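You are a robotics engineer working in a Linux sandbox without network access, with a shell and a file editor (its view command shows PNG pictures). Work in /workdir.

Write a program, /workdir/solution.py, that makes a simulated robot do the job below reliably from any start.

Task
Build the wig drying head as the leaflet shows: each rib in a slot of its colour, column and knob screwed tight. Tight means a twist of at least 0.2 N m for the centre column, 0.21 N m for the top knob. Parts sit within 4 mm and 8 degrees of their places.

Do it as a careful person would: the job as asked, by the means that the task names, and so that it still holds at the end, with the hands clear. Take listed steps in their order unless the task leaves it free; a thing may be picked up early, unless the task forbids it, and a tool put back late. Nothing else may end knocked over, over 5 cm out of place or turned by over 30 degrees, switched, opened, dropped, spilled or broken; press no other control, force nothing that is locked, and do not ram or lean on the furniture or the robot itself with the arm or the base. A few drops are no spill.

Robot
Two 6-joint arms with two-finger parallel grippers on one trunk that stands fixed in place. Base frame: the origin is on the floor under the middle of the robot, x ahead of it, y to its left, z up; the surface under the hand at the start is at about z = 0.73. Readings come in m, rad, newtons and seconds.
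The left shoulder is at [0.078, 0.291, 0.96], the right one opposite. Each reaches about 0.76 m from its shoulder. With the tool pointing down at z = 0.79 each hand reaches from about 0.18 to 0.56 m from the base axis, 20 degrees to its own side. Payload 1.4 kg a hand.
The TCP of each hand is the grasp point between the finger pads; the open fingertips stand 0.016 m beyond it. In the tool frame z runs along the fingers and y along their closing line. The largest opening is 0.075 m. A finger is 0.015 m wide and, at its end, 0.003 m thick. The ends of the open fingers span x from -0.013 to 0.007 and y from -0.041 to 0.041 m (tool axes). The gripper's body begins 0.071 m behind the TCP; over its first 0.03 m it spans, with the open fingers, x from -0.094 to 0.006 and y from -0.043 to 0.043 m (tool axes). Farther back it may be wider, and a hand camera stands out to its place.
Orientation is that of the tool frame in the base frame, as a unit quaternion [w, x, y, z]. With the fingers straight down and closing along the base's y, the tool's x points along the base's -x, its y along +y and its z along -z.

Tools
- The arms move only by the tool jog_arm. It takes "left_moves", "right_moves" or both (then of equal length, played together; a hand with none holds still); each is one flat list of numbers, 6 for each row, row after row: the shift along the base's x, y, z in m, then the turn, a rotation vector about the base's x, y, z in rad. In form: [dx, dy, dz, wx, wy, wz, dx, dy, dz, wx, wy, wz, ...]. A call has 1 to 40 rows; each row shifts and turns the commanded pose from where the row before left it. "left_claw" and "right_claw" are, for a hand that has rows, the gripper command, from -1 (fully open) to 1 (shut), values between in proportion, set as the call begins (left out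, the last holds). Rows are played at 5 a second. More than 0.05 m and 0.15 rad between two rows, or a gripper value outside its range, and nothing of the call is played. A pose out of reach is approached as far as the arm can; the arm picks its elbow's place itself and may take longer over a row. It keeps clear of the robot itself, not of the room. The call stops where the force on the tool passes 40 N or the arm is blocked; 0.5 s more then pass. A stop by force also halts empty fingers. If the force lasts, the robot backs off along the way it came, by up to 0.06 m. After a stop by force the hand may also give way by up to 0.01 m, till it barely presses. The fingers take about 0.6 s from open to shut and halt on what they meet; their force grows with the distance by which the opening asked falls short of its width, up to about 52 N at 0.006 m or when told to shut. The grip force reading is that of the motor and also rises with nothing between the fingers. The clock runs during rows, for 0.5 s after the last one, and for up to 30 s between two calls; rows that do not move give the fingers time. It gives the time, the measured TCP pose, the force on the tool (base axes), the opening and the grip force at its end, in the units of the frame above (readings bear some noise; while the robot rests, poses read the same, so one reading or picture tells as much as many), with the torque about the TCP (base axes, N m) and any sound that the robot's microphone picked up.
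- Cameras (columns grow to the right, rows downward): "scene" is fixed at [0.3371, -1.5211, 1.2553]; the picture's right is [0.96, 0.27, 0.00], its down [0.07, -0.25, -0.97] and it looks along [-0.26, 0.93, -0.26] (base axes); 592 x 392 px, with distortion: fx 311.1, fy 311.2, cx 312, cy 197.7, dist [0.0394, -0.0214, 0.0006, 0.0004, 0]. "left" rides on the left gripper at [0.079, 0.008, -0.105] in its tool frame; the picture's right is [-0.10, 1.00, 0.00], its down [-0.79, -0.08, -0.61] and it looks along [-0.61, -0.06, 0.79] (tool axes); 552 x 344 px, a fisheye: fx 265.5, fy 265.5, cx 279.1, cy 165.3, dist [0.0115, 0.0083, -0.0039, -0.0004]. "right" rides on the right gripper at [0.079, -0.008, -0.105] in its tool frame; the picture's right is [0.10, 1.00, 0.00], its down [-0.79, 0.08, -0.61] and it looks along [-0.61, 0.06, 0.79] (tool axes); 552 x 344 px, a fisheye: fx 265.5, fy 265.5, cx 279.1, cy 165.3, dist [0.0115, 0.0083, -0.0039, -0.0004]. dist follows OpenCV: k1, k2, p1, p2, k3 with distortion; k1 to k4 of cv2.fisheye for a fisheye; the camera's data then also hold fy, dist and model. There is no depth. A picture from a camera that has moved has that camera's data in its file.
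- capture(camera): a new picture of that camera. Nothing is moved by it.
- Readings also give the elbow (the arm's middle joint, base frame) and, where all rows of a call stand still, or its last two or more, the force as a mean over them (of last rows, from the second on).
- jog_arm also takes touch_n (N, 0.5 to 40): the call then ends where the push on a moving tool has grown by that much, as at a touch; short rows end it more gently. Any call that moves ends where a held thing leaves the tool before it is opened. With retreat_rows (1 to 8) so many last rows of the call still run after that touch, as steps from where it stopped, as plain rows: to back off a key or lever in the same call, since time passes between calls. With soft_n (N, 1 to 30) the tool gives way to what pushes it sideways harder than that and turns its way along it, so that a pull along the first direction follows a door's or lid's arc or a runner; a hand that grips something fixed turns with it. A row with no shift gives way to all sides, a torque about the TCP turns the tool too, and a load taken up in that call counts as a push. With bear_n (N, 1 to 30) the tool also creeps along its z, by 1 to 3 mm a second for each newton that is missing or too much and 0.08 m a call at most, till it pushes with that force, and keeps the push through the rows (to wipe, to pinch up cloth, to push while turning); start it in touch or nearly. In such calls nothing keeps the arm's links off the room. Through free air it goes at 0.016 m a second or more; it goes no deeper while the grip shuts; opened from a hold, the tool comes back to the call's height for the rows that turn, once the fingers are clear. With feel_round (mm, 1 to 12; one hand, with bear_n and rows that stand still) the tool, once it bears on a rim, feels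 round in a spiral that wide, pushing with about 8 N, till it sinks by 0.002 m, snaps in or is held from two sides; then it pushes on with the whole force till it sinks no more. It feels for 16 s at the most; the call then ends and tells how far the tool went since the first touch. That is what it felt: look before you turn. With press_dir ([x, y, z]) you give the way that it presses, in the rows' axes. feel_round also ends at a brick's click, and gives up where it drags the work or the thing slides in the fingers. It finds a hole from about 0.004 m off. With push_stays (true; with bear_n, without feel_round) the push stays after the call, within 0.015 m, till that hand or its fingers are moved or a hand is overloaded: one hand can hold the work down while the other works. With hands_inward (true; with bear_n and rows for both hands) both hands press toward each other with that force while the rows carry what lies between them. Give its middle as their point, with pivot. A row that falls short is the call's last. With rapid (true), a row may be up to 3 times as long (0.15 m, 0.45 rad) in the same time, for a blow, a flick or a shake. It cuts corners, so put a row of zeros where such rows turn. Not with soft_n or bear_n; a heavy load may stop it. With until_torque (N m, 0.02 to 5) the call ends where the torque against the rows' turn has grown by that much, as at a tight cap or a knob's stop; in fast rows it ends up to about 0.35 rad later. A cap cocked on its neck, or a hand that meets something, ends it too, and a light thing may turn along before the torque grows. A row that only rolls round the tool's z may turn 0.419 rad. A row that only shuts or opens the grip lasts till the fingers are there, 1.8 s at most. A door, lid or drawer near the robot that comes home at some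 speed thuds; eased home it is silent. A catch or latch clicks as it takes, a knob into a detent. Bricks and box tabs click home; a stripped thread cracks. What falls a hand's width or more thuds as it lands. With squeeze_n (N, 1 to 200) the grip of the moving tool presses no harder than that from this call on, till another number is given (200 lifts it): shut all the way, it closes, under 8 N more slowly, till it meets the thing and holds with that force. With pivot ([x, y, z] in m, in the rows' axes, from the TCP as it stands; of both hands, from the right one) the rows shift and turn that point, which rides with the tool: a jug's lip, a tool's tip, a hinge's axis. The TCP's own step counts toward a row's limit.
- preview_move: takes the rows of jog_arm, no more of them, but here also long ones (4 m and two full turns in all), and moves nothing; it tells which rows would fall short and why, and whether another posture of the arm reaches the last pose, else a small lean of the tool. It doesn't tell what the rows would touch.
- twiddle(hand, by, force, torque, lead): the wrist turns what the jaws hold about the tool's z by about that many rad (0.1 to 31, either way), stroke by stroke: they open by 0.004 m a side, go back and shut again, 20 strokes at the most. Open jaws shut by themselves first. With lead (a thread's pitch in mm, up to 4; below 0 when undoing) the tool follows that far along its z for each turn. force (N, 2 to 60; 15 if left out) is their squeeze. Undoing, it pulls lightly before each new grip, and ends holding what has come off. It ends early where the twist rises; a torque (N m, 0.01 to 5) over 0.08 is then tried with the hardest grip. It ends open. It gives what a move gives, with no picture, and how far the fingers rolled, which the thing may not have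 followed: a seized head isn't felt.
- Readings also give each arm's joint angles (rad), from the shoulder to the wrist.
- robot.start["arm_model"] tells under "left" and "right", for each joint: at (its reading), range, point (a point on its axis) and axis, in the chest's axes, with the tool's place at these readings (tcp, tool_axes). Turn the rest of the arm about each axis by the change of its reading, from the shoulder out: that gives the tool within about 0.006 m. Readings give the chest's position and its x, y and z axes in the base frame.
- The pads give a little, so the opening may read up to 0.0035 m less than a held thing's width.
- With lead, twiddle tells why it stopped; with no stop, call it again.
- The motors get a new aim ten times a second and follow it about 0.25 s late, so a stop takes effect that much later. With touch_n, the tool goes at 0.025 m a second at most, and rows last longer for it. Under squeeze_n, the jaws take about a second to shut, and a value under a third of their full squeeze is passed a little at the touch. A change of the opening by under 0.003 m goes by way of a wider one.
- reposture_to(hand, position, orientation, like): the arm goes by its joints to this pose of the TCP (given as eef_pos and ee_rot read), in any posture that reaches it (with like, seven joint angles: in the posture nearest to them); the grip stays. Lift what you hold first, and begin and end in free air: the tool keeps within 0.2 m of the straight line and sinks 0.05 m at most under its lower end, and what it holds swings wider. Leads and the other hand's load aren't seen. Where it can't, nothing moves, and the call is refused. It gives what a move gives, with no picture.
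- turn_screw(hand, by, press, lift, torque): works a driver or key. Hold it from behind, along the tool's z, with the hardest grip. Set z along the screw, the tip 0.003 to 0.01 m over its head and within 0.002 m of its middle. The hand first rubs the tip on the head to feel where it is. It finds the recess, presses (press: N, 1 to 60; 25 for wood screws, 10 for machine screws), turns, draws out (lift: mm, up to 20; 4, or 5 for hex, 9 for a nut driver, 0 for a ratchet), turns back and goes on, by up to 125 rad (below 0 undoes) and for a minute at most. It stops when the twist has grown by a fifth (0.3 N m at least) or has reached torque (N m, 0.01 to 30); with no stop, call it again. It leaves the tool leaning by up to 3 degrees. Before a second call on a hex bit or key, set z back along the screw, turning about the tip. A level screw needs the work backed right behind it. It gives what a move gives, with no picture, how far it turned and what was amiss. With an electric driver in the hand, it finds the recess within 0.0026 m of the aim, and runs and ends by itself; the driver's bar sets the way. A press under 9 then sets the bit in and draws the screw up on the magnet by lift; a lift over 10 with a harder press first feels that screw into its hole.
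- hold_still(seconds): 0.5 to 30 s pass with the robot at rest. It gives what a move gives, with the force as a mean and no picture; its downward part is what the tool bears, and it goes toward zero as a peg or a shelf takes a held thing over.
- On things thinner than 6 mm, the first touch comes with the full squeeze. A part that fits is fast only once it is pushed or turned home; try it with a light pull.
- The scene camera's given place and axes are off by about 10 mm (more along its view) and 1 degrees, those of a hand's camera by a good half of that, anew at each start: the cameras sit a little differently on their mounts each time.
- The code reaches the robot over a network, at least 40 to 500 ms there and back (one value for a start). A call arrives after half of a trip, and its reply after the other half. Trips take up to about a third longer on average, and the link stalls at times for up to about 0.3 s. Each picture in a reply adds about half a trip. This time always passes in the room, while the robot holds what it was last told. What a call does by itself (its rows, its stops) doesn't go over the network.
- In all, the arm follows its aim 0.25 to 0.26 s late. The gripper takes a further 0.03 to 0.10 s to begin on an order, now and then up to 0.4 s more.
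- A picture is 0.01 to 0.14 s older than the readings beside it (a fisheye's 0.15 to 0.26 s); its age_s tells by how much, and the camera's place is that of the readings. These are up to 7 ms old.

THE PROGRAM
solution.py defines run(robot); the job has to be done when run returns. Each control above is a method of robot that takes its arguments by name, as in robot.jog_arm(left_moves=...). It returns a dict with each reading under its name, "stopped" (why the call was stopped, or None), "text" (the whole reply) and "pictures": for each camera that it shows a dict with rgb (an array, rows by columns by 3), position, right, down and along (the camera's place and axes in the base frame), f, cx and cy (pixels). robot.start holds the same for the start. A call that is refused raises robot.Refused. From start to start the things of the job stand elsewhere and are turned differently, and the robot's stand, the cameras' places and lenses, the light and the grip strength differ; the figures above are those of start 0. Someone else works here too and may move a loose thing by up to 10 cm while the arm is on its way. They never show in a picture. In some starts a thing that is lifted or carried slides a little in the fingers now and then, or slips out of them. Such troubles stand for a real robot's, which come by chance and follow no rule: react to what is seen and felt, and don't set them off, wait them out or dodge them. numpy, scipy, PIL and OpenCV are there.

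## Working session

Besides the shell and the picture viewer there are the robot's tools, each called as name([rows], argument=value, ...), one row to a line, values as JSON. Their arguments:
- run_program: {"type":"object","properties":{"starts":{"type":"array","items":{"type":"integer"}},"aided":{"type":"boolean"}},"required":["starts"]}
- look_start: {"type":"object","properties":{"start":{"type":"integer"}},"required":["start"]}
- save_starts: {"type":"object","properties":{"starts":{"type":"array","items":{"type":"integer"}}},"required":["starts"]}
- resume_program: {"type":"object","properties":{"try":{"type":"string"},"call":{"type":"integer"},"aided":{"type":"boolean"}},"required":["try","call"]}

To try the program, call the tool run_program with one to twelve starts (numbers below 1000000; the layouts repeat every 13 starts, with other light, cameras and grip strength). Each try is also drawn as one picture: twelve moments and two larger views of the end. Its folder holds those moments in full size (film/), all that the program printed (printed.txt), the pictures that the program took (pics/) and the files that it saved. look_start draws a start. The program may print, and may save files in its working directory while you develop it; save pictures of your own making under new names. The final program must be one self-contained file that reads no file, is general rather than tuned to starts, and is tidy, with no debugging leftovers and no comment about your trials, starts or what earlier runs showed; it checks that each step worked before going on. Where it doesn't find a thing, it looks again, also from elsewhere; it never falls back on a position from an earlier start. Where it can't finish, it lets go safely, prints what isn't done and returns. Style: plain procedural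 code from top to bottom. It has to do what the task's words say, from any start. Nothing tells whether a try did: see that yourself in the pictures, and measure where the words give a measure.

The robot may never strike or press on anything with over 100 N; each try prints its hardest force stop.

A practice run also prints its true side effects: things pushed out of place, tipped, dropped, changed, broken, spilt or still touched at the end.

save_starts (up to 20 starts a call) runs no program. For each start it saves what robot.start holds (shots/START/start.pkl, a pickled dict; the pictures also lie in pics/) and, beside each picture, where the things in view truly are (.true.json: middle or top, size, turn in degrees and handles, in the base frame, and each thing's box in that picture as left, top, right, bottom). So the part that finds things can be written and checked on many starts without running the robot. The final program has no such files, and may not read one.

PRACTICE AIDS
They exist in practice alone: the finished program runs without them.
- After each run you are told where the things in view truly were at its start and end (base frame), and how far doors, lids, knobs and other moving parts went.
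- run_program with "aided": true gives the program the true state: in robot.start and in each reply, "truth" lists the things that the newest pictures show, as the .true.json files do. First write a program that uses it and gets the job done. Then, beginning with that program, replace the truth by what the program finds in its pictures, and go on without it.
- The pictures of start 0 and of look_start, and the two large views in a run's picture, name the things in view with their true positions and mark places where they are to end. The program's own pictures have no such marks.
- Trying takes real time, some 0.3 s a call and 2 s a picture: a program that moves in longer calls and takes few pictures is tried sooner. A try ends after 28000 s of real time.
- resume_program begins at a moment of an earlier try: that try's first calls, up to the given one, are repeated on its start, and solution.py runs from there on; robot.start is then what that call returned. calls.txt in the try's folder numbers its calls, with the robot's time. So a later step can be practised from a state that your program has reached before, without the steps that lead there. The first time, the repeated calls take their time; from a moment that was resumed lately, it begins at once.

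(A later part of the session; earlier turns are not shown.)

View /workdir/v/a.png

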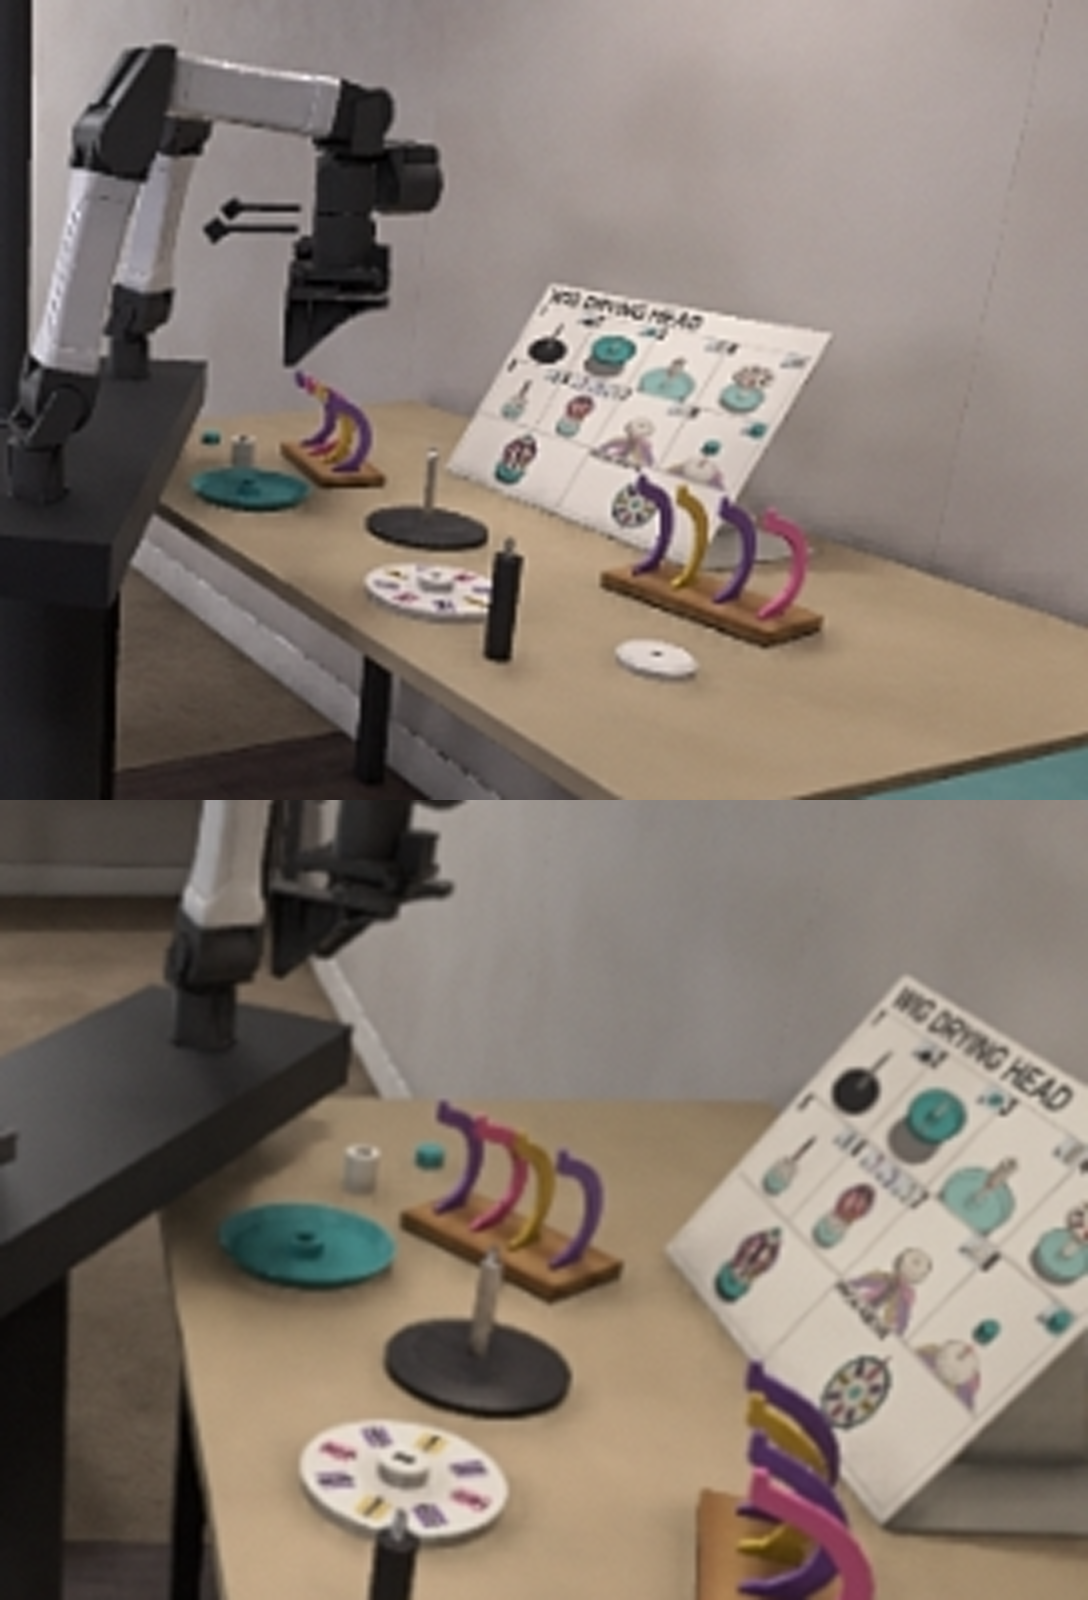

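```bash
cd /workdir; cat > kin.py <<'E'
import numpy as np, pickle
from scipy.spatial.transform import Rotation as Rot
S=pickle.load(open('/workdir/shots/0/start.pkl','rb'))
J=[0,1,3,4,5,6]
def rv(v): return Rot.from_rotvec(v).as_matrix()
def fk(hand,q,S=S,jac=False):
    m=S['arm_model'][hand]; C=np.array(S['chest axes']).T; c=np.array(S['chest position'])
    R=np.eye(3); t=np.zeros(3); ax=[];pt=[]
    for k,j in enumerate(J):
        a=np.array(m['axis'][j]); a/=np.linalg.norm(a); p=np.array(m['point'][j])
        ax.append(C@R@a); pt.append(C@(R@p+t)+c)
        Rj=rv(a*(q[k]-m['at'][j]))
        t=R@(p-Rj@p)+t; R=R@Rj
    p=C@(R@np.array(m['tcp'])+t)+c; T=C@R@np.array(m['tool_axes']).T
    if jac:
        Jm=np.array([np.r_[np.cross(a,p-o),a] for a,o in zip(ax,pt)]).T
        return p,T,Jm,pt
    return p,T
def lim(hand): return np.array([S['arm_model'][hand]['range'][j] for j in J])
def q0(hand): return np.array([S['arm_model'][hand]['at'][j] for j in J])
def ik(hand,p,T,q=None,it=60):
    q=q0(hand) if q is None else q.copy(); L=lim(hand)
    for i in range(it):
        pp,TT,Jm,_=fk(hand,q,jac=True)
        e=np.r_[p-pp,0.3*Rot.from_matrix(T@TT.T).as_rotvec()]
        Jm[3:]*=0.3
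        if np.linalg.norm(e)<1e-4: break
        d=Jm.T@np.linalg.solve(Jm@Jm.T+1e-4*np.eye(6),e)
        d*=min(1,0.4/np.abs(d).max())
        q=np.clip(q+d,L[:,0],L[:,1])
    return q,np.linalg.norm(e)
DOWN=np.array([[-1,0,0],[0,1,0],[0,0,-1.]])
def tool(yaw,pitch=0,roll=0):
    "yaw: heading (deg); pitch: fingers lean forward (deg)"
    return rv([0,0,np.radians(yaw)])@rv([0,-np.radians(pitch),0])@rv([np.radians(roll),0,0])@DOWN
if __name__=='__main__':
    print(fk('left',q0('left')))
    for z in (0.75,0.8,0.85,0.9,0.95,1.0):
        for pitch in (0,15,30,45,60,90):
            ok=[]
            for r in np.arange(0.15,0.85,0.01):
                q,e=ik('right',np.array([0.06+r,-0.3,z]),tool(0,pitch))
                if e<1e-3: ok.append(r)
            print(z,pitch,(round(min(ok),2),round(max(ok),2)) if ok else None)
E
python3 kin.py
```

```text
(array([0.29905972, 0.1492804 , 0.9973    ]), array([[-0.99999848,  0.0042    ,  0.00600052],
       [ 0.0042    ,  0.99999848,  0.0012976 ],
       [-0.006     ,  0.0013    , -1.        ]]))
0.75 0 (np.float64(0.15), np.float64(0.49))
0.75 15 (np.float64(0.15), np.float64(0.55))
0.75 30 (np.float64(0.19), np.float64(0.61))
0.75 45 (np.float64(0.25), np.float64(0.67))
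0.75 60 (np.float64(0.33), np.float64(0.72))
0.75 90 (np.float64(0.59), np.float64(0.74))
0.8 0 (np.float64(0.15), np.float64(0.48))
0.8 15 (np.float64(0.15), np.float64(0.55))
0.8 30 (np.float64(0.15), np.float64(0.61))
0.8 45 (np.float64(0.24), np.float64(0.67))
0.8 60 (np.float64(0.3), np.float64(0.72))
0.8 90 (np.float64(0.56), np.float64(0.76))
0.85 0 (np.float64(0.15), np.float64(0.47))
0.85 15 (np.float64(0.15), np.float64(0.53))
0.85 30 (np.float64(0.15), np.float64(0.6))
0.85 45 (np.float64(0.15), np.float64(0.66))
0.85 60 (np.float64(0.28), np.float64(0.72))
0.85 90 (np.float64(0.53), np.float64(0.77))
0.9 0 (np.float64(0.15), np.float64(0.45))
0.9 15 (np.float64(0.15), np.float64(0.52))
0.9 30 (np.float64(0.15), np.float64(0.59))
0.9 45 (np.float64(0.15), np.float64(0.65))
0.9 60 (np.float64(0.18), np.float64(0.71))
0.9 90 (np.float64(0.47), np.float64(0.77))
0.95 0 (np.float64(0.15), np.float64(0.41))
0.95 15 (np.float64(0.15), np.float64(0.5))
0.95 30 (np.float64(0.15), np.float64(0.57))
0.95 45 (np.float64(0.15), np.float64(0.63))
0.95 60 (np.float64(0.16), np.float64(0.7))
0.95 90 (np.float64(0.34), np.float64(0.77))
1.0 0 (np.float64(0.15), np.float64(0.35))
1.0 15 (np.float64(0.15), np.float64(0.46))
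1.0 30 (np.float64(0.15), np.float64(0.54))
1.0 45 (np.float64(0.15), np.float64(0.61))
1.0 60 (np.float64(0.15), np.float64(0.68))
1.0 90 (np.float64(0.24), np.float64(0.77))
```

```bash
cd /workdir; cat > lib0.py <<'E'
import numpy as np, cv2, pickle, time
from scipy.spatial.transform import Rotation as Rot
def rv(v): return Rot.from_rotvec(v).as_matrix()
DOWN=np.array([[-1,0,0],[0,1,0],[0,0,-1.]])
def tool(yaw,pitch=0,roll=0):
    return rv([0,0,np.radians(yaw)])@rv([0,-np.radians(pitch),0])@rv([np.radians(roll),0,0])@DOWN
def pose(r,h):
    w,x,y,z=r[h+'_ee_rot']
    return np.array(r[h+'_eef_pos']),Rot.from_quat([x,y,z,w]).as_matrix()
G={}
LOG=[]
def keep(r,tag):
    G['r']=r
    LOG.append((tag,{k:v for k,v in r.items()}))
def dump():
    pickle.dump(LOG,open('log.pkl','wb'))
def goto(robot,h,p,R,tag='',step=0.04,**kw):
    p0,R0=pose(G['r'],h)
    d=np.array(p)-p0; w=Rot.from_matrix(R@R0.T).as_rotvec()
    n=max(1,int(np.ceil(max(np.linalg.norm(d)/step,np.linalg.norm(w)/0.13))))
    rows=list(np.r_[d/n,w/n])*n
    r=robot.jog_arm(**{h+'_moves':[float(x) for x in rows]},**kw)
    keep(r,tag)
    p1,R1=pose(r,h)
    print(tag,h,'t',r['clock'],'err',np.round((p1-p)*1000,1),np.round(np.degrees(Rot.from_matrix(R1@R.T).as_rotvec()),1),'F',r[h+'_ft_force'],'stop',r['stopped'],list(r['pictures']))
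    return r
E
cat lib0.py > solution.py; cat >> solution.py <<'E'
def run(robot):
    keep(robot.start,'start')
    print([a for a in dir(robot) if not a.startswith('_')])
    r=goto(robot,'left',[0.45,0.25,1.0],tool(0,10),'a')
    print(r['text']); print(r.keys())
    r=robot.jog_arm(left_moves=[0]*6); keep(r,'zero'); print(r['text'])
    r=robot.jog_arm(left_moves=[0]*6); keep(r,'zero'); print(r['text'])
    r=robot.capture(camera='left'); print(r['text']); print(r.keys()); keep(r,'cap')
    r=robot.hold_still(seconds=0.5); keep(r,'hold'); print(r['text'])
    r=goto(robot,'left',[0.55,0.25,1.0],tool(0,40),'b')
    r=robot.capture(camera='left'); LOG.append(('cap',r))
    r=goto(robot,'left',[0.62,0.25,0.98],tool(0,50),'c')
    r=robot.capture(camera='left'); LOG.append(('cap',r))
    r=goto(robot,'right',[0.55,-0.1,1.05],tool(30,50),'d')
    r=robot.capture(camera='right'); LOG.append(('cap',r))
    r=robot.capture(camera='scene'); LOG.append(('cap',r))
    dump()
E
```

```text
(no output)
```

run_program(starts=[0], aided=true)

```text
start 0: the program ran to its end; ended at 11 s after 12 calls; force stops 0; side effects: none; picture: runs/002_start0/film.png
truly, at the start (base frame, m): iron foot middle [0.476, 0.07, 0.786], turned -19.0 degrees; drip dish middle [0.254, 0.158, 0.739], turned -55.0 degrees; neck sleeve middle [0.234, 0.305, 0.75], turned -81.0 degrees; slotted hub middle [0.471, -0.155, 0.743], turned -39.0 degrees; narrow rib middle [0.359, 0.293, 0.8], turned 20.0 degrees; medium rib middle [0.332, 0.379, 0.8], turned 20.0 degrees; wide rib middle [0.352, 0.339, 0.8], turned 20.0 degrees; medium rib middle [0.379, 0.252, 0.8], turned 20.0 degrees; narrow rib middle [0.721, -0.094, 0.8], turned 43.0 degrees; medium rib middle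 [0.693, -0.058, 0.8], turned 43.0 degrees; wide rib middle [0.789, -0.153, 0.8], turned 43.0 degrees; medium rib middle [0.755, -0.124, 0.8], turned 43.0 degrees; crown ring middle [0.66, -0.273, 0.736], turned -22.0 degrees; centre column middle [0.519, -0.297, 0.791], turned -68.0 degrees; top knob middle [0.177, 0.419, 0.739], turned -21.0 degrees; rib holder middle [0.358, 0.317, 0.739], turned -70.0 degrees
truly, at the end (base frame, m): iron foot middle [0.476, 0.07, 0.786], turned -19.0 degrees; drip dish middle [0.254, 0.158, 0.739], turned -55.0 degrees; neck sleeve middle [0.234, 0.305, 0.75], turned -81.0 degrees; slotted hub middle [0.471, -0.155, 0.743], turned -39.0 degrees; narrow rib middle [0.359, 0.293, 0.8], turned 20.0 degrees; medium rib middle [0.332, 0.379, 0.8], turned 20.0 degrees; wide rib middle [0.352, 0.339, 0.8], turned 20.0 degrees; medium rib middle [0.379, 0.252, 0.8], turned 20.0 degrees; narrow rib middle [0.721, -0.094, 0.8], turned 43.0 degrees; medium rib middle [0.693, -0.058, 0.8], turned 43.0 degrees; wide rib middle [0.789, -0.153, 0.8], turned 43.0 degrees; medium rib middle [0.755, -0.124, 0.8], turned 43.0 degrees; crown ring middle [0.66, -0.273, 0.736], turned -22.0 degrees; centre column middle [0.519, -0.297, 0.791], turned -68.0 degrees; leaflet middle [0.716, 0.235, 0.863], turned -55.0 degrees; rib holder middle [0.358, 0.317, 0.739], turned -70.0 degrees
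0, 1.093, 1.37, 1.593, 0.126]
left_elbow: [0.2028, 0.2816, 1.191]
right_eef_pos: [0.3056, -0.1418, 0.9995]
right_ee_rot: [0.008, 0.0, 1.0, 0.002]
right_ft_force: [-0.7, -0.2, -0.7]
right_mean force: [0.15, 0.07, 0.43]
right_torque: [0.0, 0.02, -0.02]
right_opening: 0.075
right_finger_force: 0.0
right_joint angles: [0.503, 0.209, 0.0, 1.513, 1.403, 1.576, 0.503]
right_elbow: [0.1274, -0.2655, 1.2171]
left joints allow a turn about the tool's z of: [2.269, -1.92]
chest position: [0.0, 0.0001, 0.9599]
chest axes: [[1.0, 0.0, 0.0], [0.0, 1.0, 0.0], [0.0, 0.0, 1.0]]
clock: 3.5
left_eef_pos: [0.4496, 0.2486, 1.0012]
left_ee_rot: [0.09, -0.001, 0.996, 0.0]
left_ft_force: [-5.3, 0.7, -3.0]
left_mean force: [-5.41, 0.68, -2.81]
left_torque: [0.0, -0.04, 0.02]
left_opening: 0.0752
left_finger_force: 0.1
left_joint angles: [0.126, 0.503, 0.0, 1.091, 1.37, 1.593, 0.126]
left_elbow: [0.2028, 0.2816, 1.191]
right_eef_pos: [0.3056, -0.1418, 0.9995]
right_ee_rot: [0.008, 0.0, 1.0, 0.002]
right_ft_force: [0.3, -0.4, 0.1]
right_mean force: [-0.03, 0.01, 0.03]
right_torque: [0.0, 0.02, 0.0]
right_opening: 0.075
right_finger_force: 0.0
right_joint angles: [0.503, 0.209, 0.0, 1.513, 1.403, 1.576, 0.503]
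right_elbow: [0.1274, -0.2655, 1.2171]
left joints allow a turn about the tool's z of: [2.269, -1.92]
chest position: [0.0, 0.0001, 0.9599]
chest axes: [[1.0, 0.0, 0.0], [0.0, 1.0, 0.0], [0.0, 0.0, 1.0]]
taken
dict_keys(['stopped', 'text', 'taken', 'truth', 'pictures'])
clock: 4.9
left_eef_pos: [0.4497, 0.2487, 1.0013]
left_ee_rot: [0.09, -0.001, 0.996, 0.0]
left_ft_force: [-6.1, 0.1, -2.5]
left_mean force: [-5.55, 0.39, -2.69]
left_torque: [0.03, -0.04, 0.03]
left_opening: 0.0752
left_finger_force: 0.1
left_joint angles: [0.126, 0.503, 0.0, 1.091, 1.37, 1.593, 0.126]
left_elbow: [0.2028, 0.2816, 1.191]
right_eef_pos: [0.3056, -0.1418, 0.9995]
right_ee_rot: [0.008, 0.0, 1.0, 0.002]
right_ft_force: [0.9, -0.3, -0.3]
right_mean force: [0.0, 0.14, 0.1]
right_torque: [0.01, 0.01, 0.02]
right_opening: 0.075
right_finger_force: 0.1
right_joint angles: [0.503, 0.209, 0.0, 1.513, 1.403, 1.576, 0.503]
right_elbow: [0.1274, -0.2655, 1.2171]
chest position: [0.0, 0.0001, 0.9599]
chest axes: [[1.0, 0.0, 0.0], [0.0, 1.0, 0.0], [0.0, 0.0, 1.0]]
b left t 6.4 err [-0.7 -1.2 -6.7] [-0.2  1.5 -0.4] F [6.8, -1.8, 3.1] stop None []
c left t 7.8 err [-4.6 -1.   2.2] [0.1 0.2 0.2] F [-8.7, 0.4, -2.9] stop None []
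d right t 10.3 err [-4.6 -2.9  2.3] [-0.   0.5 -0.6] F [-1.9, -0.4, -0.9] stop None []
```

```bash
cd /workdir; ls -R runs/002_start0 | head -60; head -30 runs/002_start0/printed.txt; cat runs/002_start0/calls.txt
```

```text
runs/002_start0:
calls.txt
film
film.png
log.pkl
pics
printed.txt
solution.py

runs/002_start0/film:
00_0s.png
01_0s.png
02_7s.png
03_7s.png
04_7s.png
05_7s.png
06_11s.png
07_11s.png
08_11s.png
09_11s.png
10_11s.png
11_11s.png

runs/002_start0/pics:
000_left.json
000_left.png
000_right.json
000_right.png
000_scene.json
000_scene.png
004_left.json
004_left.png
008_left.json
008_left.png
010_left.json
010_left.png
012_right.json
012_right.png
013_scene.json
013_scene.png
['Refused', 'start']
a left t 1.7 err [-0.6 -1.9  1.3] [-0.1 -0.2 -0. ] F [-7.2, 1.1, -3.8] stop None []
clock: 1.7
left_eef_pos: [0.4494, 0.2481, 1.0013]
left_ee_rot: [0.089, 0.0, 0.996, -0.001]
left_ft_force: [-7.2, 1.1, -3.8]
left_torque: [-0.01, -0.05, 0.03]
left_opening: 0.0752
left_finger_force: 0.1
left_joint angles: [0.127, 0.503, 0.0, 1.093, 1.37, 1.592, 0.126]
left_elbow: [0.2028, 0.2816, 1.191]
right_eef_pos: [0.3056, -0.1418, 0.9995]
right_ee_rot: [0.008, 0.0, 1.0, 0.002]
right_ft_force: [-0.2, 0.2, -0.9]
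right_torque: [0.01, 0.0, -0.02]
right_opening: 0.075
right_finger_force: 0.0
right_joint angles: [0.503, 0.209, 0.0, 1.513, 1.403, 1.576, 0.503]
right_elbow: [0.1274, -0.2655, 1.2171]
left joints allow a turn about the tool's z of: [2.269, -1.92]
chest position: [0.0, 0.0001, 0.9599]
chest axes: [[1.0, 0.0, 0.0], [0.0, 1.0, 0.0], [0.0, 0.0, 1.0]]
dict_keys(['stopped', 'text', 'clock', 'left_eef_pos', 'left_ee_rot', 'left_ft_force', 'left_torque', 'left_opening', 'left_finger_force', 'left_joint angles', 'left_elbow', 'right_eef_pos', 'right_ee_rot', 'right_ft_force', 'right_torque', 'right_opening', 'right_finger_force', 'right_joint angles', 'right_elbow', "left joints allow a turn about the tool's z of", 'chest position', 'chest axes', 'truth', 'pictures'])
clock: 2.6
left_eef_pos: [0.4496, 0.2486, 1.0012]
left_ee_rot: [0.09, -0.001, 0.996, 0.0]
left_ft_force: [-6.0, 0.7, -3.2]
left_mean force: [-5.74, 0.13, -2.81]
left_torque: [-0.02, 0.0, 0.02]
left_opening: 0.0752
1 1.7 s jog_arm
2 2.6 s jog_arm
3 3.5 s jog_arm
4 3.6 s capture
5 4.9 s hold_still
6 6.4 s jog_arm
7 6.6 s capture
8 7.8 s jog_arm
9 8.0 s capture
10 10.3 s jog_arm
11 10.5 s capture
12 10.8 s capture
```

```bash
cd /workdir; python3 - <<'E'
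import cv2,numpy as np
ims=[]
for n in ('008_left','010_left','012_right'):
    im=cv2.imread(f'runs/002_start0/pics/{n}.png')
    ims.append(cv2.resize(im[::-1,::-1],None,fx=2,fy=2,interpolation=cv2.INTER_CUBIC))
cv2.imwrite('v/a.png',np.vstack(ims))
E
```

```text
(no output)
```

View /workdir/v/a.png

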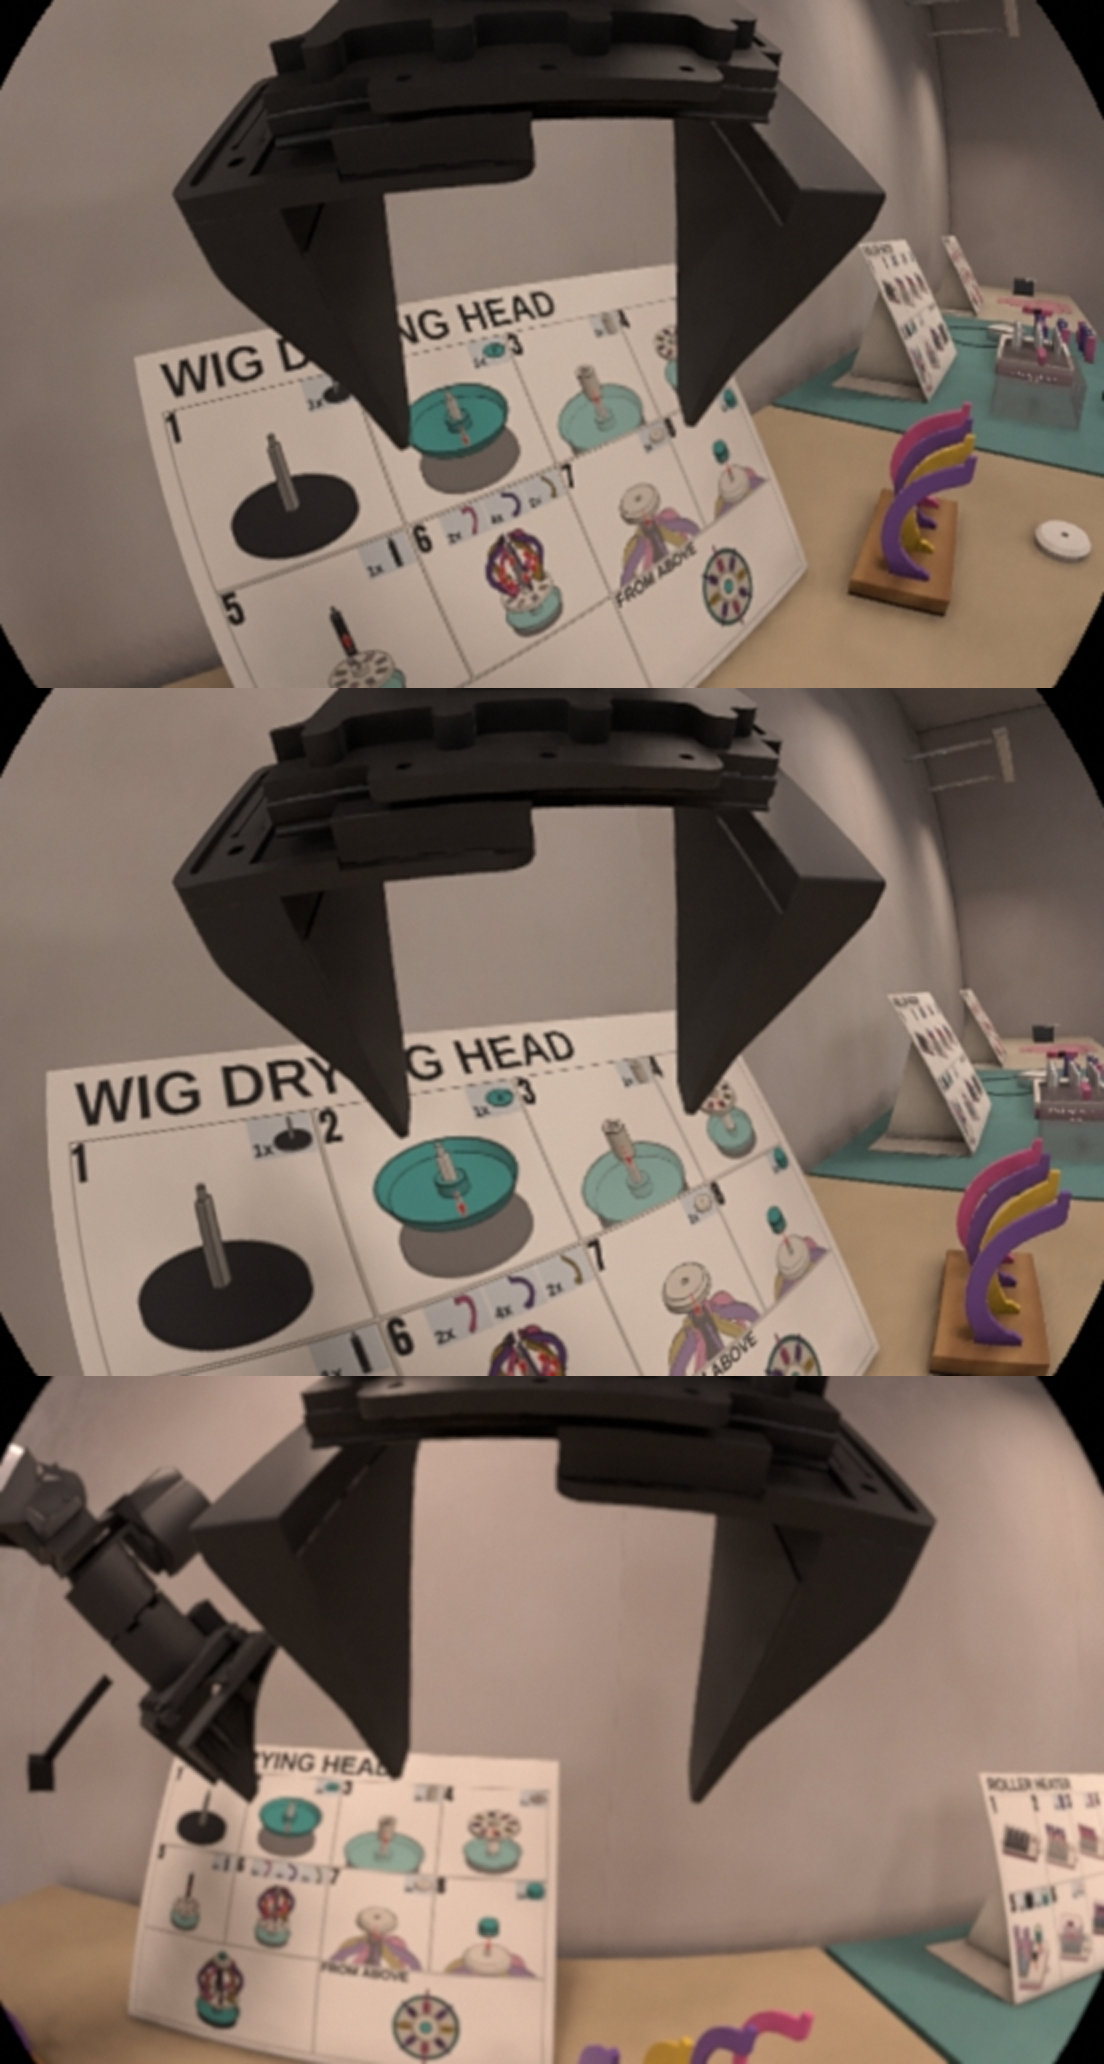

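```bash
cd /workdir; cat >> lib0.py <<'E'
CAM={'left':np.array([0.079,0.008,-0.105]),'right':np.array([0.079,-0.008,-0.105])}
def look_pose(h,target,yaw,pitch,dist,up=20):
    "tool pose so that target lies `up` degrees above the optical axis at distance dist"
    R=tool(yaw,pitch); a=np.radians(37.7-up)
    d=R@np.array([-np.sin(a),0,np.cos(a)])
    c=np.array(target)-d*dist
    return c-R@CAM[h],R
def snap(robot,h,tag):
    r=robot.capture(camera=h)
    r=dict(r); r['state']={k:v for k,v in G['r'].items() if k not in('pictures','text','truth')}
    LOG.append((tag,r)); return r
def look(robot,h,target,yaw,pitch,dist,up=20,tag='',via=None):
    p,R=look_pose(h,target,yaw,pitch,dist,up)
    p0,R0=pose(G['r'],h)
    if via:
        goto(robot,h,[p0[0],p0[1],max(via,p0[2])],R0,'up'); goto(robot,h,[p[0],p[1],max(via,p[2])],R,'over')
    goto(robot,h,p,R,tag)
    keep(robot.hold_still(seconds=0.5),'hold')
    return snap(robot,h,tag)
E
cat > plan1.py <<'E'
VIEWS=[
('left',[0.70,0.22,0.87],25,40,0.28,15,'leafA',None),
('left',[0.67,0.26,0.83],25,40,0.20,20,'leafB',None),
('left',[0.73,0.17,0.83],15,40,0.20,20,'leafC',None),
('left',[0.77,0.17,0.90],15,45,0.20,20,'leafD',None),
('left',[0.476,0.07,0.82],-20,10,0.17,5,'postA',0.95),
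('left',[0.476,0.07,0.81],-30,35,0.16,10,'postB',None),
('left',[0.476,0.07,0.81],-55,45,0.16,10,'postC',None),
('left',[0.36,0.31,0.80],-60,20,0.22,10,'ribA',0.97),
('left',[0.36,0.31,0.80],-70,35,0.22,10,'ribB',None),
('left',[0.36,0.31,0.80],20,0,0.22,10,'ribC',None),
('left',[0.254,0.158,0.74],-30,0,0.2,10,'dishA',None),
('left',[0.234,0.305,0.76],-20,0,0.17,5,'sleeveA',0.95),
('left',[0.20,0.419,0.74],40,-10,0.17,5,'knobA',0.9),
('left',[0.35,0.35,0.74],0,0,0.4,10,'park',0.95),
('right',[0.471,-0.155,0.745],20,0,0.19,10,'hubA',None),
('right',[0.471,-0.155,0.745],20,-15,0.17,10,'hubB',None),
('right',[0.471,-0.155,0.745],30,35,0.17,10,'hubC',None),
('right',[0.519,-0.297,0.82],0,35,0.18,10,'colA',0.95),
('right',[0.519,-0.297,0.85],0,0,0.16,5,'colB',None),
('right',[0.66,-0.273,0.74],30,35,0.17,5,'crownA',0.95),
('right',[0.72,-0.09,0.80],10,45,0.2,10,'rib2A',0.95),
('right',[0.476,0.07,0.82],50,35,0.16,8,'postD',0.95),
('right',[0.30,0.15,0.78],80,55,0.28,15,'side',0.95),
]
E
python3 - <<'E'
from kin import *
from lib0 import look_pose
from plan1 import VIEWS
for h,t,y,p,d,u,tag,via in VIEWS:
    P,R=look_pose(h,t,y,p,d,u)
    q,e=ik(h,P,R)
    print(tag,P.round(3),round(e,4),q.round(2))
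E
```

```text
leafA [0.594 0.162 0.969] 0.0 [0.35 0.81 0.82 0.98 2.04 0.65]
leafB [0.636 0.235 0.907] 0.0 [0.18 0.89 0.93 0.72 1.95 0.5 ]
leafC [0.692 0.152 0.907] 0.0307 [0.29 1.37 0.03 1.1  1.91 0.44]
leafD [0.726 0.15  0.973] 0.0614 [0.29 1.29 0.03 1.08 1.95 0.4 ]
postA [0.455 0.069 0.855] 0.0 [0.52 0.81 1.17 0.99 1.6  0.17]
postB [0.457 0.072 0.843] 0.0 [ 0.52  0.47  1.88  0.18  1.57 -0.  ]
postC [0.456 0.084 0.839] 0.0 [ 0.4   0.43  2.05 -0.04  1.18 -0.42]
ribA [0.327 0.352 0.876] 0.0 [-0.25  0.03  2.19  0.81  1.24 -1.28]
ribB [0.328 0.374 0.86 ] 0.0001 [-0.48  0.18  2.15  0.91  0.97 -1.73]
ribC [0.341 0.295 0.89 ] 0.0 [-0.03  0.25  1.91  0.98  1.57  0.32]
dishA [0.238 0.158 0.812] 0.0 [0.65 0.23 2.29 0.62 1.57 0.13]
sleeveA [0.219 0.302 0.798] 0.0 [ 0.07  0.04  2.6   0.51  1.57 -0.28]
knobA [0.201 0.409 0.78 ] 0.0 [-0.67  0.34  2.38  0.59  1.57  0.03]
park [0.243 0.342 0.989] 0.0 [-0.18 -0.16  1.93  1.37  1.57 -0.18]
hubA [ 0.46  -0.151  0.808] 0.0 [0.36 0.91 1.19 1.04 1.57 0.01]
hubB [ 0.479 -0.143  0.789] 0.0896 [0.36 1.37 0.43 1.48 1.57 0.01]
hubC [ 0.444 -0.161  0.782] 0.0 [ 0.32  0.48  2.18 -0.12  1.45 -0.17]
colA [ 0.484 -0.289  0.862] 0.0 [0.03 0.32 2.01 0.2  1.59 0.02]
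colB [ 0.512 -0.289  0.88 ] 0.0 [0.02 1.02 0.71 1.41 1.57 0.02]
crownA [ 0.628 -0.282  0.764] 0.0 [-0.02  1.05  1.18  0.37  1.27 -0.46]
rib2A [ 0.659 -0.093  0.841] 0.0 [0.36 1.05 0.95 0.36 1.7  0.13]
postD [0.457 0.06  0.848] 0.0 [ 0.72  0.74  1.42  0.38  1.48 -0.13]
side [0.267 0.011 0.844] 0.0 [ 0.82  0.16  2.55 -0.44  1.11 -0.36]
```

```bash
cd /workdir; sed -i "s/\[0.73,0.17,0.83\],15,40,0.20,20/[0.72,0.17,0.83],-10,50,0.20,22/; s/\[0.77,0.17,0.90\],15,45,0.20,20/[0.76,0.17,0.90],-10,58,0.22,15/; s/\[0.471,-0.155,0.745\],20,-15,0.17,10/[0.471,-0.155,0.745],20,0,0.15,5/" plan1.py; cat lib0.py plan1.py > solution.py; cat >> solution.py <<'E'
def run(robot):
    keep(robot.start,'start')
    for h,t,y,p,d,u,tag,via in VIEWS:
        look(robot,h,t,y,p,d,u,tag,via)
    dump()
E
```

```text
(no output)
```

run_program(starts=[0], aided=true)

```text
start 0: the program ran to its end; ended at 103 s after 89 calls; force stops 0; side effects: none; picture: runs/003_start0/film.png
truly, at the start (base frame, m): iron foot middle [0.476, 0.07, 0.786], turned -19.0 degrees; drip dish middle [0.254, 0.158, 0.739], turned -55.0 degrees; neck sleeve middle [0.234, 0.305, 0.75], turned -81.0 degrees; slotted hub middle [0.471, -0.155, 0.743], turned -39.0 degrees; narrow rib middle [0.359, 0.293, 0.8], turned 20.0 degrees; medium rib middle [0.332, 0.379, 0.8], turned 20.0 degrees; wide rib middle [0.352, 0.339, 0.8], turned 20.0 degrees; medium rib middle [0.379, 0.252, 0.8], turned 20.0 degrees; narrow rib middle [0.721, -0.094, 0.8], turned 43.0 degrees; medium rib middle [0.693, -0.058, 0.8], turned 43.0 degrees; wide rib middle [0.789, -0.153, 0.8], turned 43.0 degrees; medium rib middle [0.755, -0.124, 0.8], turned 43.0 degrees; crown ring middle [0.66, -0.273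, 0.736], turned -22.0 degrees; centre column middle [0.519, -0.297, 0.791], turned -68.0 degrees; top knob middle [0.177, 0.419, 0.739], turned -21.0 degrees; rib holder middle [0.358, 0.317, 0.739], turned -70.0 degrees
truly, at the end (base frame, m): iron foot middle [0.476, 0.07, 0.786], turned -19.0 degrees; drip dish middle [0.254, 0.158, 0.739], turned -55.0 degrees; neck sleeve middle [0.234, 0.305, 0.75], turned -81.0 degrees; slotted hub middle [0.521, -0.086, 0.743], turned -38.0 degrees; narrow rib middle [0.359, 0.293, 0.8], turned 20.0 degrees; medium rib middle [0.332, 0.379, 0.8], turned 20.0 degrees; wide rib middle [0.352, 0.338, 0.8], turned 20.0 degrees; medium rib middle [0.379, 0.252, 0.8], turned 20.0 degrees; narrow rib middle [0.721, -0.094, 0.8], turned 43.0 degrees; medium rib middle [0.693, -0.058, 0.8], turned 43.0 degrees; wide rib middle [0.789, -0.153, 0.8], turned 43.0 degrees; medium rib middle [0.755, -0.124, 0.8], turned 43.0 degrees; crown ring middle [0.66, -0.273, 0.736], turned -22.0 degrees; centre column middle [0.519, -0.297, 0.791], turned -68.0 degrees; top knob middle [0.177, 0.419, 0.739], turned -21.0 degrees; rib holder middle [0.358, 0.317, 0.739], turned -70.0 degrees
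0.5, 2.0] stop None []
up left t 43.1 err [ -3.8   3.5 -10.2] [ 1.   1.3 -0.4] F [0.0, 0.8, -2.0] stop None []
over left t 44.6 err [ 6.3 -0.7  6.7] [ 0.1 -1.6 -0.4] F [-0.4, -0.7, 0.6] stop None []
sleeveA left t 46.1 err [19.1  2.  13.1] [ 1.4 -4.4  0.8] F [-5.1, -1.2, 17.2] stop None []
up left t 48.9 err [-35.9  -1.2 -18.4] [-1.4  7.8 -0.6] F [0.3, -1.2, -3.6] stop None []
over left t 51.4 err [ 3.7 -1.5  4.4] [ 0.7 -1.1 -0.7] F [-1.0, -1.9, -0.9] stop None []
knobA left t 52.9 err [2.8 2.5 3. ] [ 0.1 -0.3  0.3] F [-0.3, -0.1, 2.1] stop None []
up left t 56.0 err [-4.9 -6.1 -7.2] [-0.8  1.2  0.3] F [-0.6, -1.4, -2.5] stop None []
over left t 57.9 err [0.9 4.4 0.2] [-0.3  0.   0.8] F [-2.8, -0.4, -4.3] stop None []
park left t 58.8 err [ 0.9 -0.4  1. ] [-0.2  0.2 -0.6] F [1.7, 0.7, -1.4] stop None []
hubA right t 62.4 err [-4.3  1.1  6.4] [-0.2  0.1 -0.1] F [-1.0, -0.1, -1.0] stop None []
hubB right t 64.9 err [ 0.5 -0.4 -1.1] [-0.2  0.1 -0.1] F [-7.1, -1.8, 0.8] stop None []
hubC right t 68.1 err [ 2.7  0.3 -9.2] [-0.4  0.7 -0. ] F [4.1, 1.9, -2.9] stop None []
up right t 71.3 err [ 0.3 -1.9 -4.9] [ 0.1 -0.1  0.1] F [-3.9, -0.7, -2.0] stop None []
over right t 73.0 err [ 0.1  3.9 10.4] [ 0.3 -1.3  1.2] F [-3.8, -0.6, -1.2] stop None []
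colA right t 74.2 err [ 3.5 -1.6  4.9] [-0.1 -0.5 -0.4] F [0.5, -0.1, 2.6] stop None []
colB right t 77.4 err [-1.  -0.1 -1.9] [-0.6  0.  -0.2] F [-7.8, 0.1, -1.7] stop None []
up right t 79.8 err [  0.4   0.1 -43.6] [-0.  -0.5  0. ] F [-2.8, 0.8, -0.4] stop None []
over right t 81.9 err [ -5.    0.4 -10.4] [-0.3  2.1 -0.3] F [6.3, 0.2, 0.4] stop None []
crownA right t 83.8 err [ 6.4 -0.4 15.4] [-0.1 -2.   0.1] F [5.7, 0.5, 0.3] stop None []
up right t 86.9 err [-1.4 -2.1 -6.4] [-0.   0.3 -0.1] F [-8.3, 0.3, -1.8] stop None []
over right t 88.6 err [ 2.8 -4.1  6.2] [ 0.8 -0.4  0.6] F [-6.9, -2.2, -1.8] stop None []
rib2A right t 89.9 err [1.5 3.4 7.7] [ 0.  -0.7 -0.1] F [3.8, 1.8, 1.9] stop None []
up right t 92.7 err [-2.  -0.3 -0.5] [ 0.1 -0.2 -0.1] F [-9.5, -4.9, -1.9] stop None []
over right t 94.8 err [  0.8   4.  -18.9] [-1.3  0.8 -1. ] F [3.2, 2.4, 0.4] stop None []
postD right t 96.1 err [-1.2  3.3 16.9] [ 0.6 -1.1  0.6] F [0.7, 0.9, 2.2] stop None []
up right t 98.8 err [ -3.8  -3.  -22.8] [-1.6  1.7  0.1] F [1.3, 1.8, -2.8] stop None []
over right t 100.5 err [ 3.5  0.4 10.5] [ 0.8  0.1 -0.7] F [4.1, 1.8, 1.2] stop None []
side right t 101.8 err [-2.2  0.9  7.4] [ 1.1 -0.8  0.2] F [0.5, -1.0, 1.9] stop None []
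```

```bash
cd /workdir; cat > mont.py <<'E'
import sys,pickle,cv2,numpy as np
# mont.py run scale cols tags...
L=pickle.load(open(sys.argv[1]+'/log.pkl','rb')); sc=float(sys.argv[2]); cols=int(sys.argv[3]); tags=sys.argv[4:]
ims=[]
for k,(t,r) in enumerate(L):
    if (t in tags or str(k) in tags or tags==['all']) and r.get('pictures'):
        for c,p in r['pictures'].items():
            im=p['rgb'][:,:,::-1]
            if c!='scene': im=im[::-1,::-1]
            im=cv2.resize(im,None,fx=sc,fy=sc,interpolation=cv2.INTER_CUBIC)
            cv2.putText(im,f'{k} {t} {c}',(5,18),0,0.6,(0,255,255),2); ims.append(im)
h=max(i.shape[0] for i in ims); w=max(i.shape[1] for i in ims)
rows=(len(ims)+cols-1)//cols
c=np.zeros((rows*h,cols*w,3),np.uint8)
for k,i in enumerate(ims):
    c[(k//cols)*h:(k//cols)*h+i.shape[0],(k%cols)*w:(k%cols)*w+i.shape[1]]=i
cv2.imwrite('v/a.png',c)
E
head -24 runs/003_start0/printed.txt; python3 mont.py runs/003_start0 1.7 2 leafA leafB leafC leafD postA postB
```

```text
leafA left t 2.4 err [-2.5 -2.7  4.2] [-0.2  0.4 -0.7] F [-11.0, 5.0, -3.9] stop None []
leafB left t 5.1 err [ 1.9 -0.6  5.4] [ 0.1 -1.2  0.9] F [-7.4, 2.1, -0.9] stop None []
leafC left t 8.3 err [  2.3   5.1 -10.2] [0.7 0.6 0.7] F [6.5, -0.5, -0.1] stop None []
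leafD left t 10.8 err [-1.5 -2.7 -5. ] [-0.   0.9 -0.4] F [6.6, -1.5, 1.0] stop None []
up left t 13.2 err [-1.6  0.8 -8.3] [ 0.1  0.6 -0.1] F [-2.5, 1.2, -3.1] stop None []
over left t 15.3 err [ 3.1  0.2 18.9] [-0.6 -2.4 -0.4] F [0.9, -0.7, 0.1] stop None []
postA left t 16.6 err [ 2.6 -2.5  6.7] [-0.3 -0.8 -0.3] F [0.3, 0.9, 1.9] stop None []
postB left t 19.6 err [ -4.7   1.2 -15.5] [0.8 2.2 0.5] F [4.7, -3.0, -1.3] stop None []
postC left t 22.5 err [-0.4 -1.3 -0.3] [ 0.3  0.3 -0. ] F [3.0, -2.0, -0.6] stop None []
up left t 25.5 err [-0.2  1.6 -3.2] [-0.1 -0.1 -0. ] F [-1.2, 0.0, -2.7] stop None []
over left t 27.8 err [ 4.2 -1.2  6.6] [-1.3 -1.  -0.4] F [4.5, 0.6, 1.4] stop None []
ribA left t 29.1 err [-1.1  1.6  6.5] [-0.1 -0.6 -0. ] F [0.4, 1.6, 2.3] stop None []
ribB left t 31.8 err [-4.7 -2.1 -4.1] [1.  1.  0.1] F [-2.7, -2.6, -0.6] stop None []
ribC left t 36.6 err [1.2 1.3 2.4] [-0.1 -0.8  0. ] F [-3.6, -0.4, -0.5] stop None []
dishA left t 40.2 err [ 3.  -4.1  4.4] [-0.1 -0.2  0.8] F [0.5, 0.5, 2.0] stop None []
up left t 43.1 err [ -3.8   3.5 -10.2] [ 1.   1.3 -0.4] F [0.0, 0.8, -2.0] stop None []
over left t 44.6 err [ 6.3 -0.7  6.7] [ 0.1 -1.6 -0.4] F [-0.4, -0.7, 0.6] stop None []
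sleeveA left t 46.1 err [19.1  2.  13.1] [ 1.4 -4.4  0.8] F [-5.1, -1.2, 17.2] stop None []
up left t 48.9 err [-35.9  -1.2 -18.4] [-1.4  7.8 -0.6] F [0.3, -1.2, -3.6] stop None []
over left t 51.4 err [ 3.7 -1.5  4.4] [ 0.7 -1.1 -0.7] F [-1.0, -1.9, -0.9] stop None []
knobA left t 52.9 err [2.8 2.5 3. ] [ 0.1 -0.3  0.3] F [-0.3, -0.1, 2.1] stop None []
up left t 56.0 err [-4.9 -6.1 -7.2] [-0.8  1.2  0.3] F [-0.6, -1.4, -2.5] stop None []
over left t 57.9 err [0.9 4.4 0.2] [-0.3  0.   0.8] F [-2.8, -0.4, -4.3] stop None []
park left t 58.8 err [ 0.9 -0.4  1. ] [-0.2  0.2 -0.6] F [1.7, 0.7, -1.4] stop None []
```

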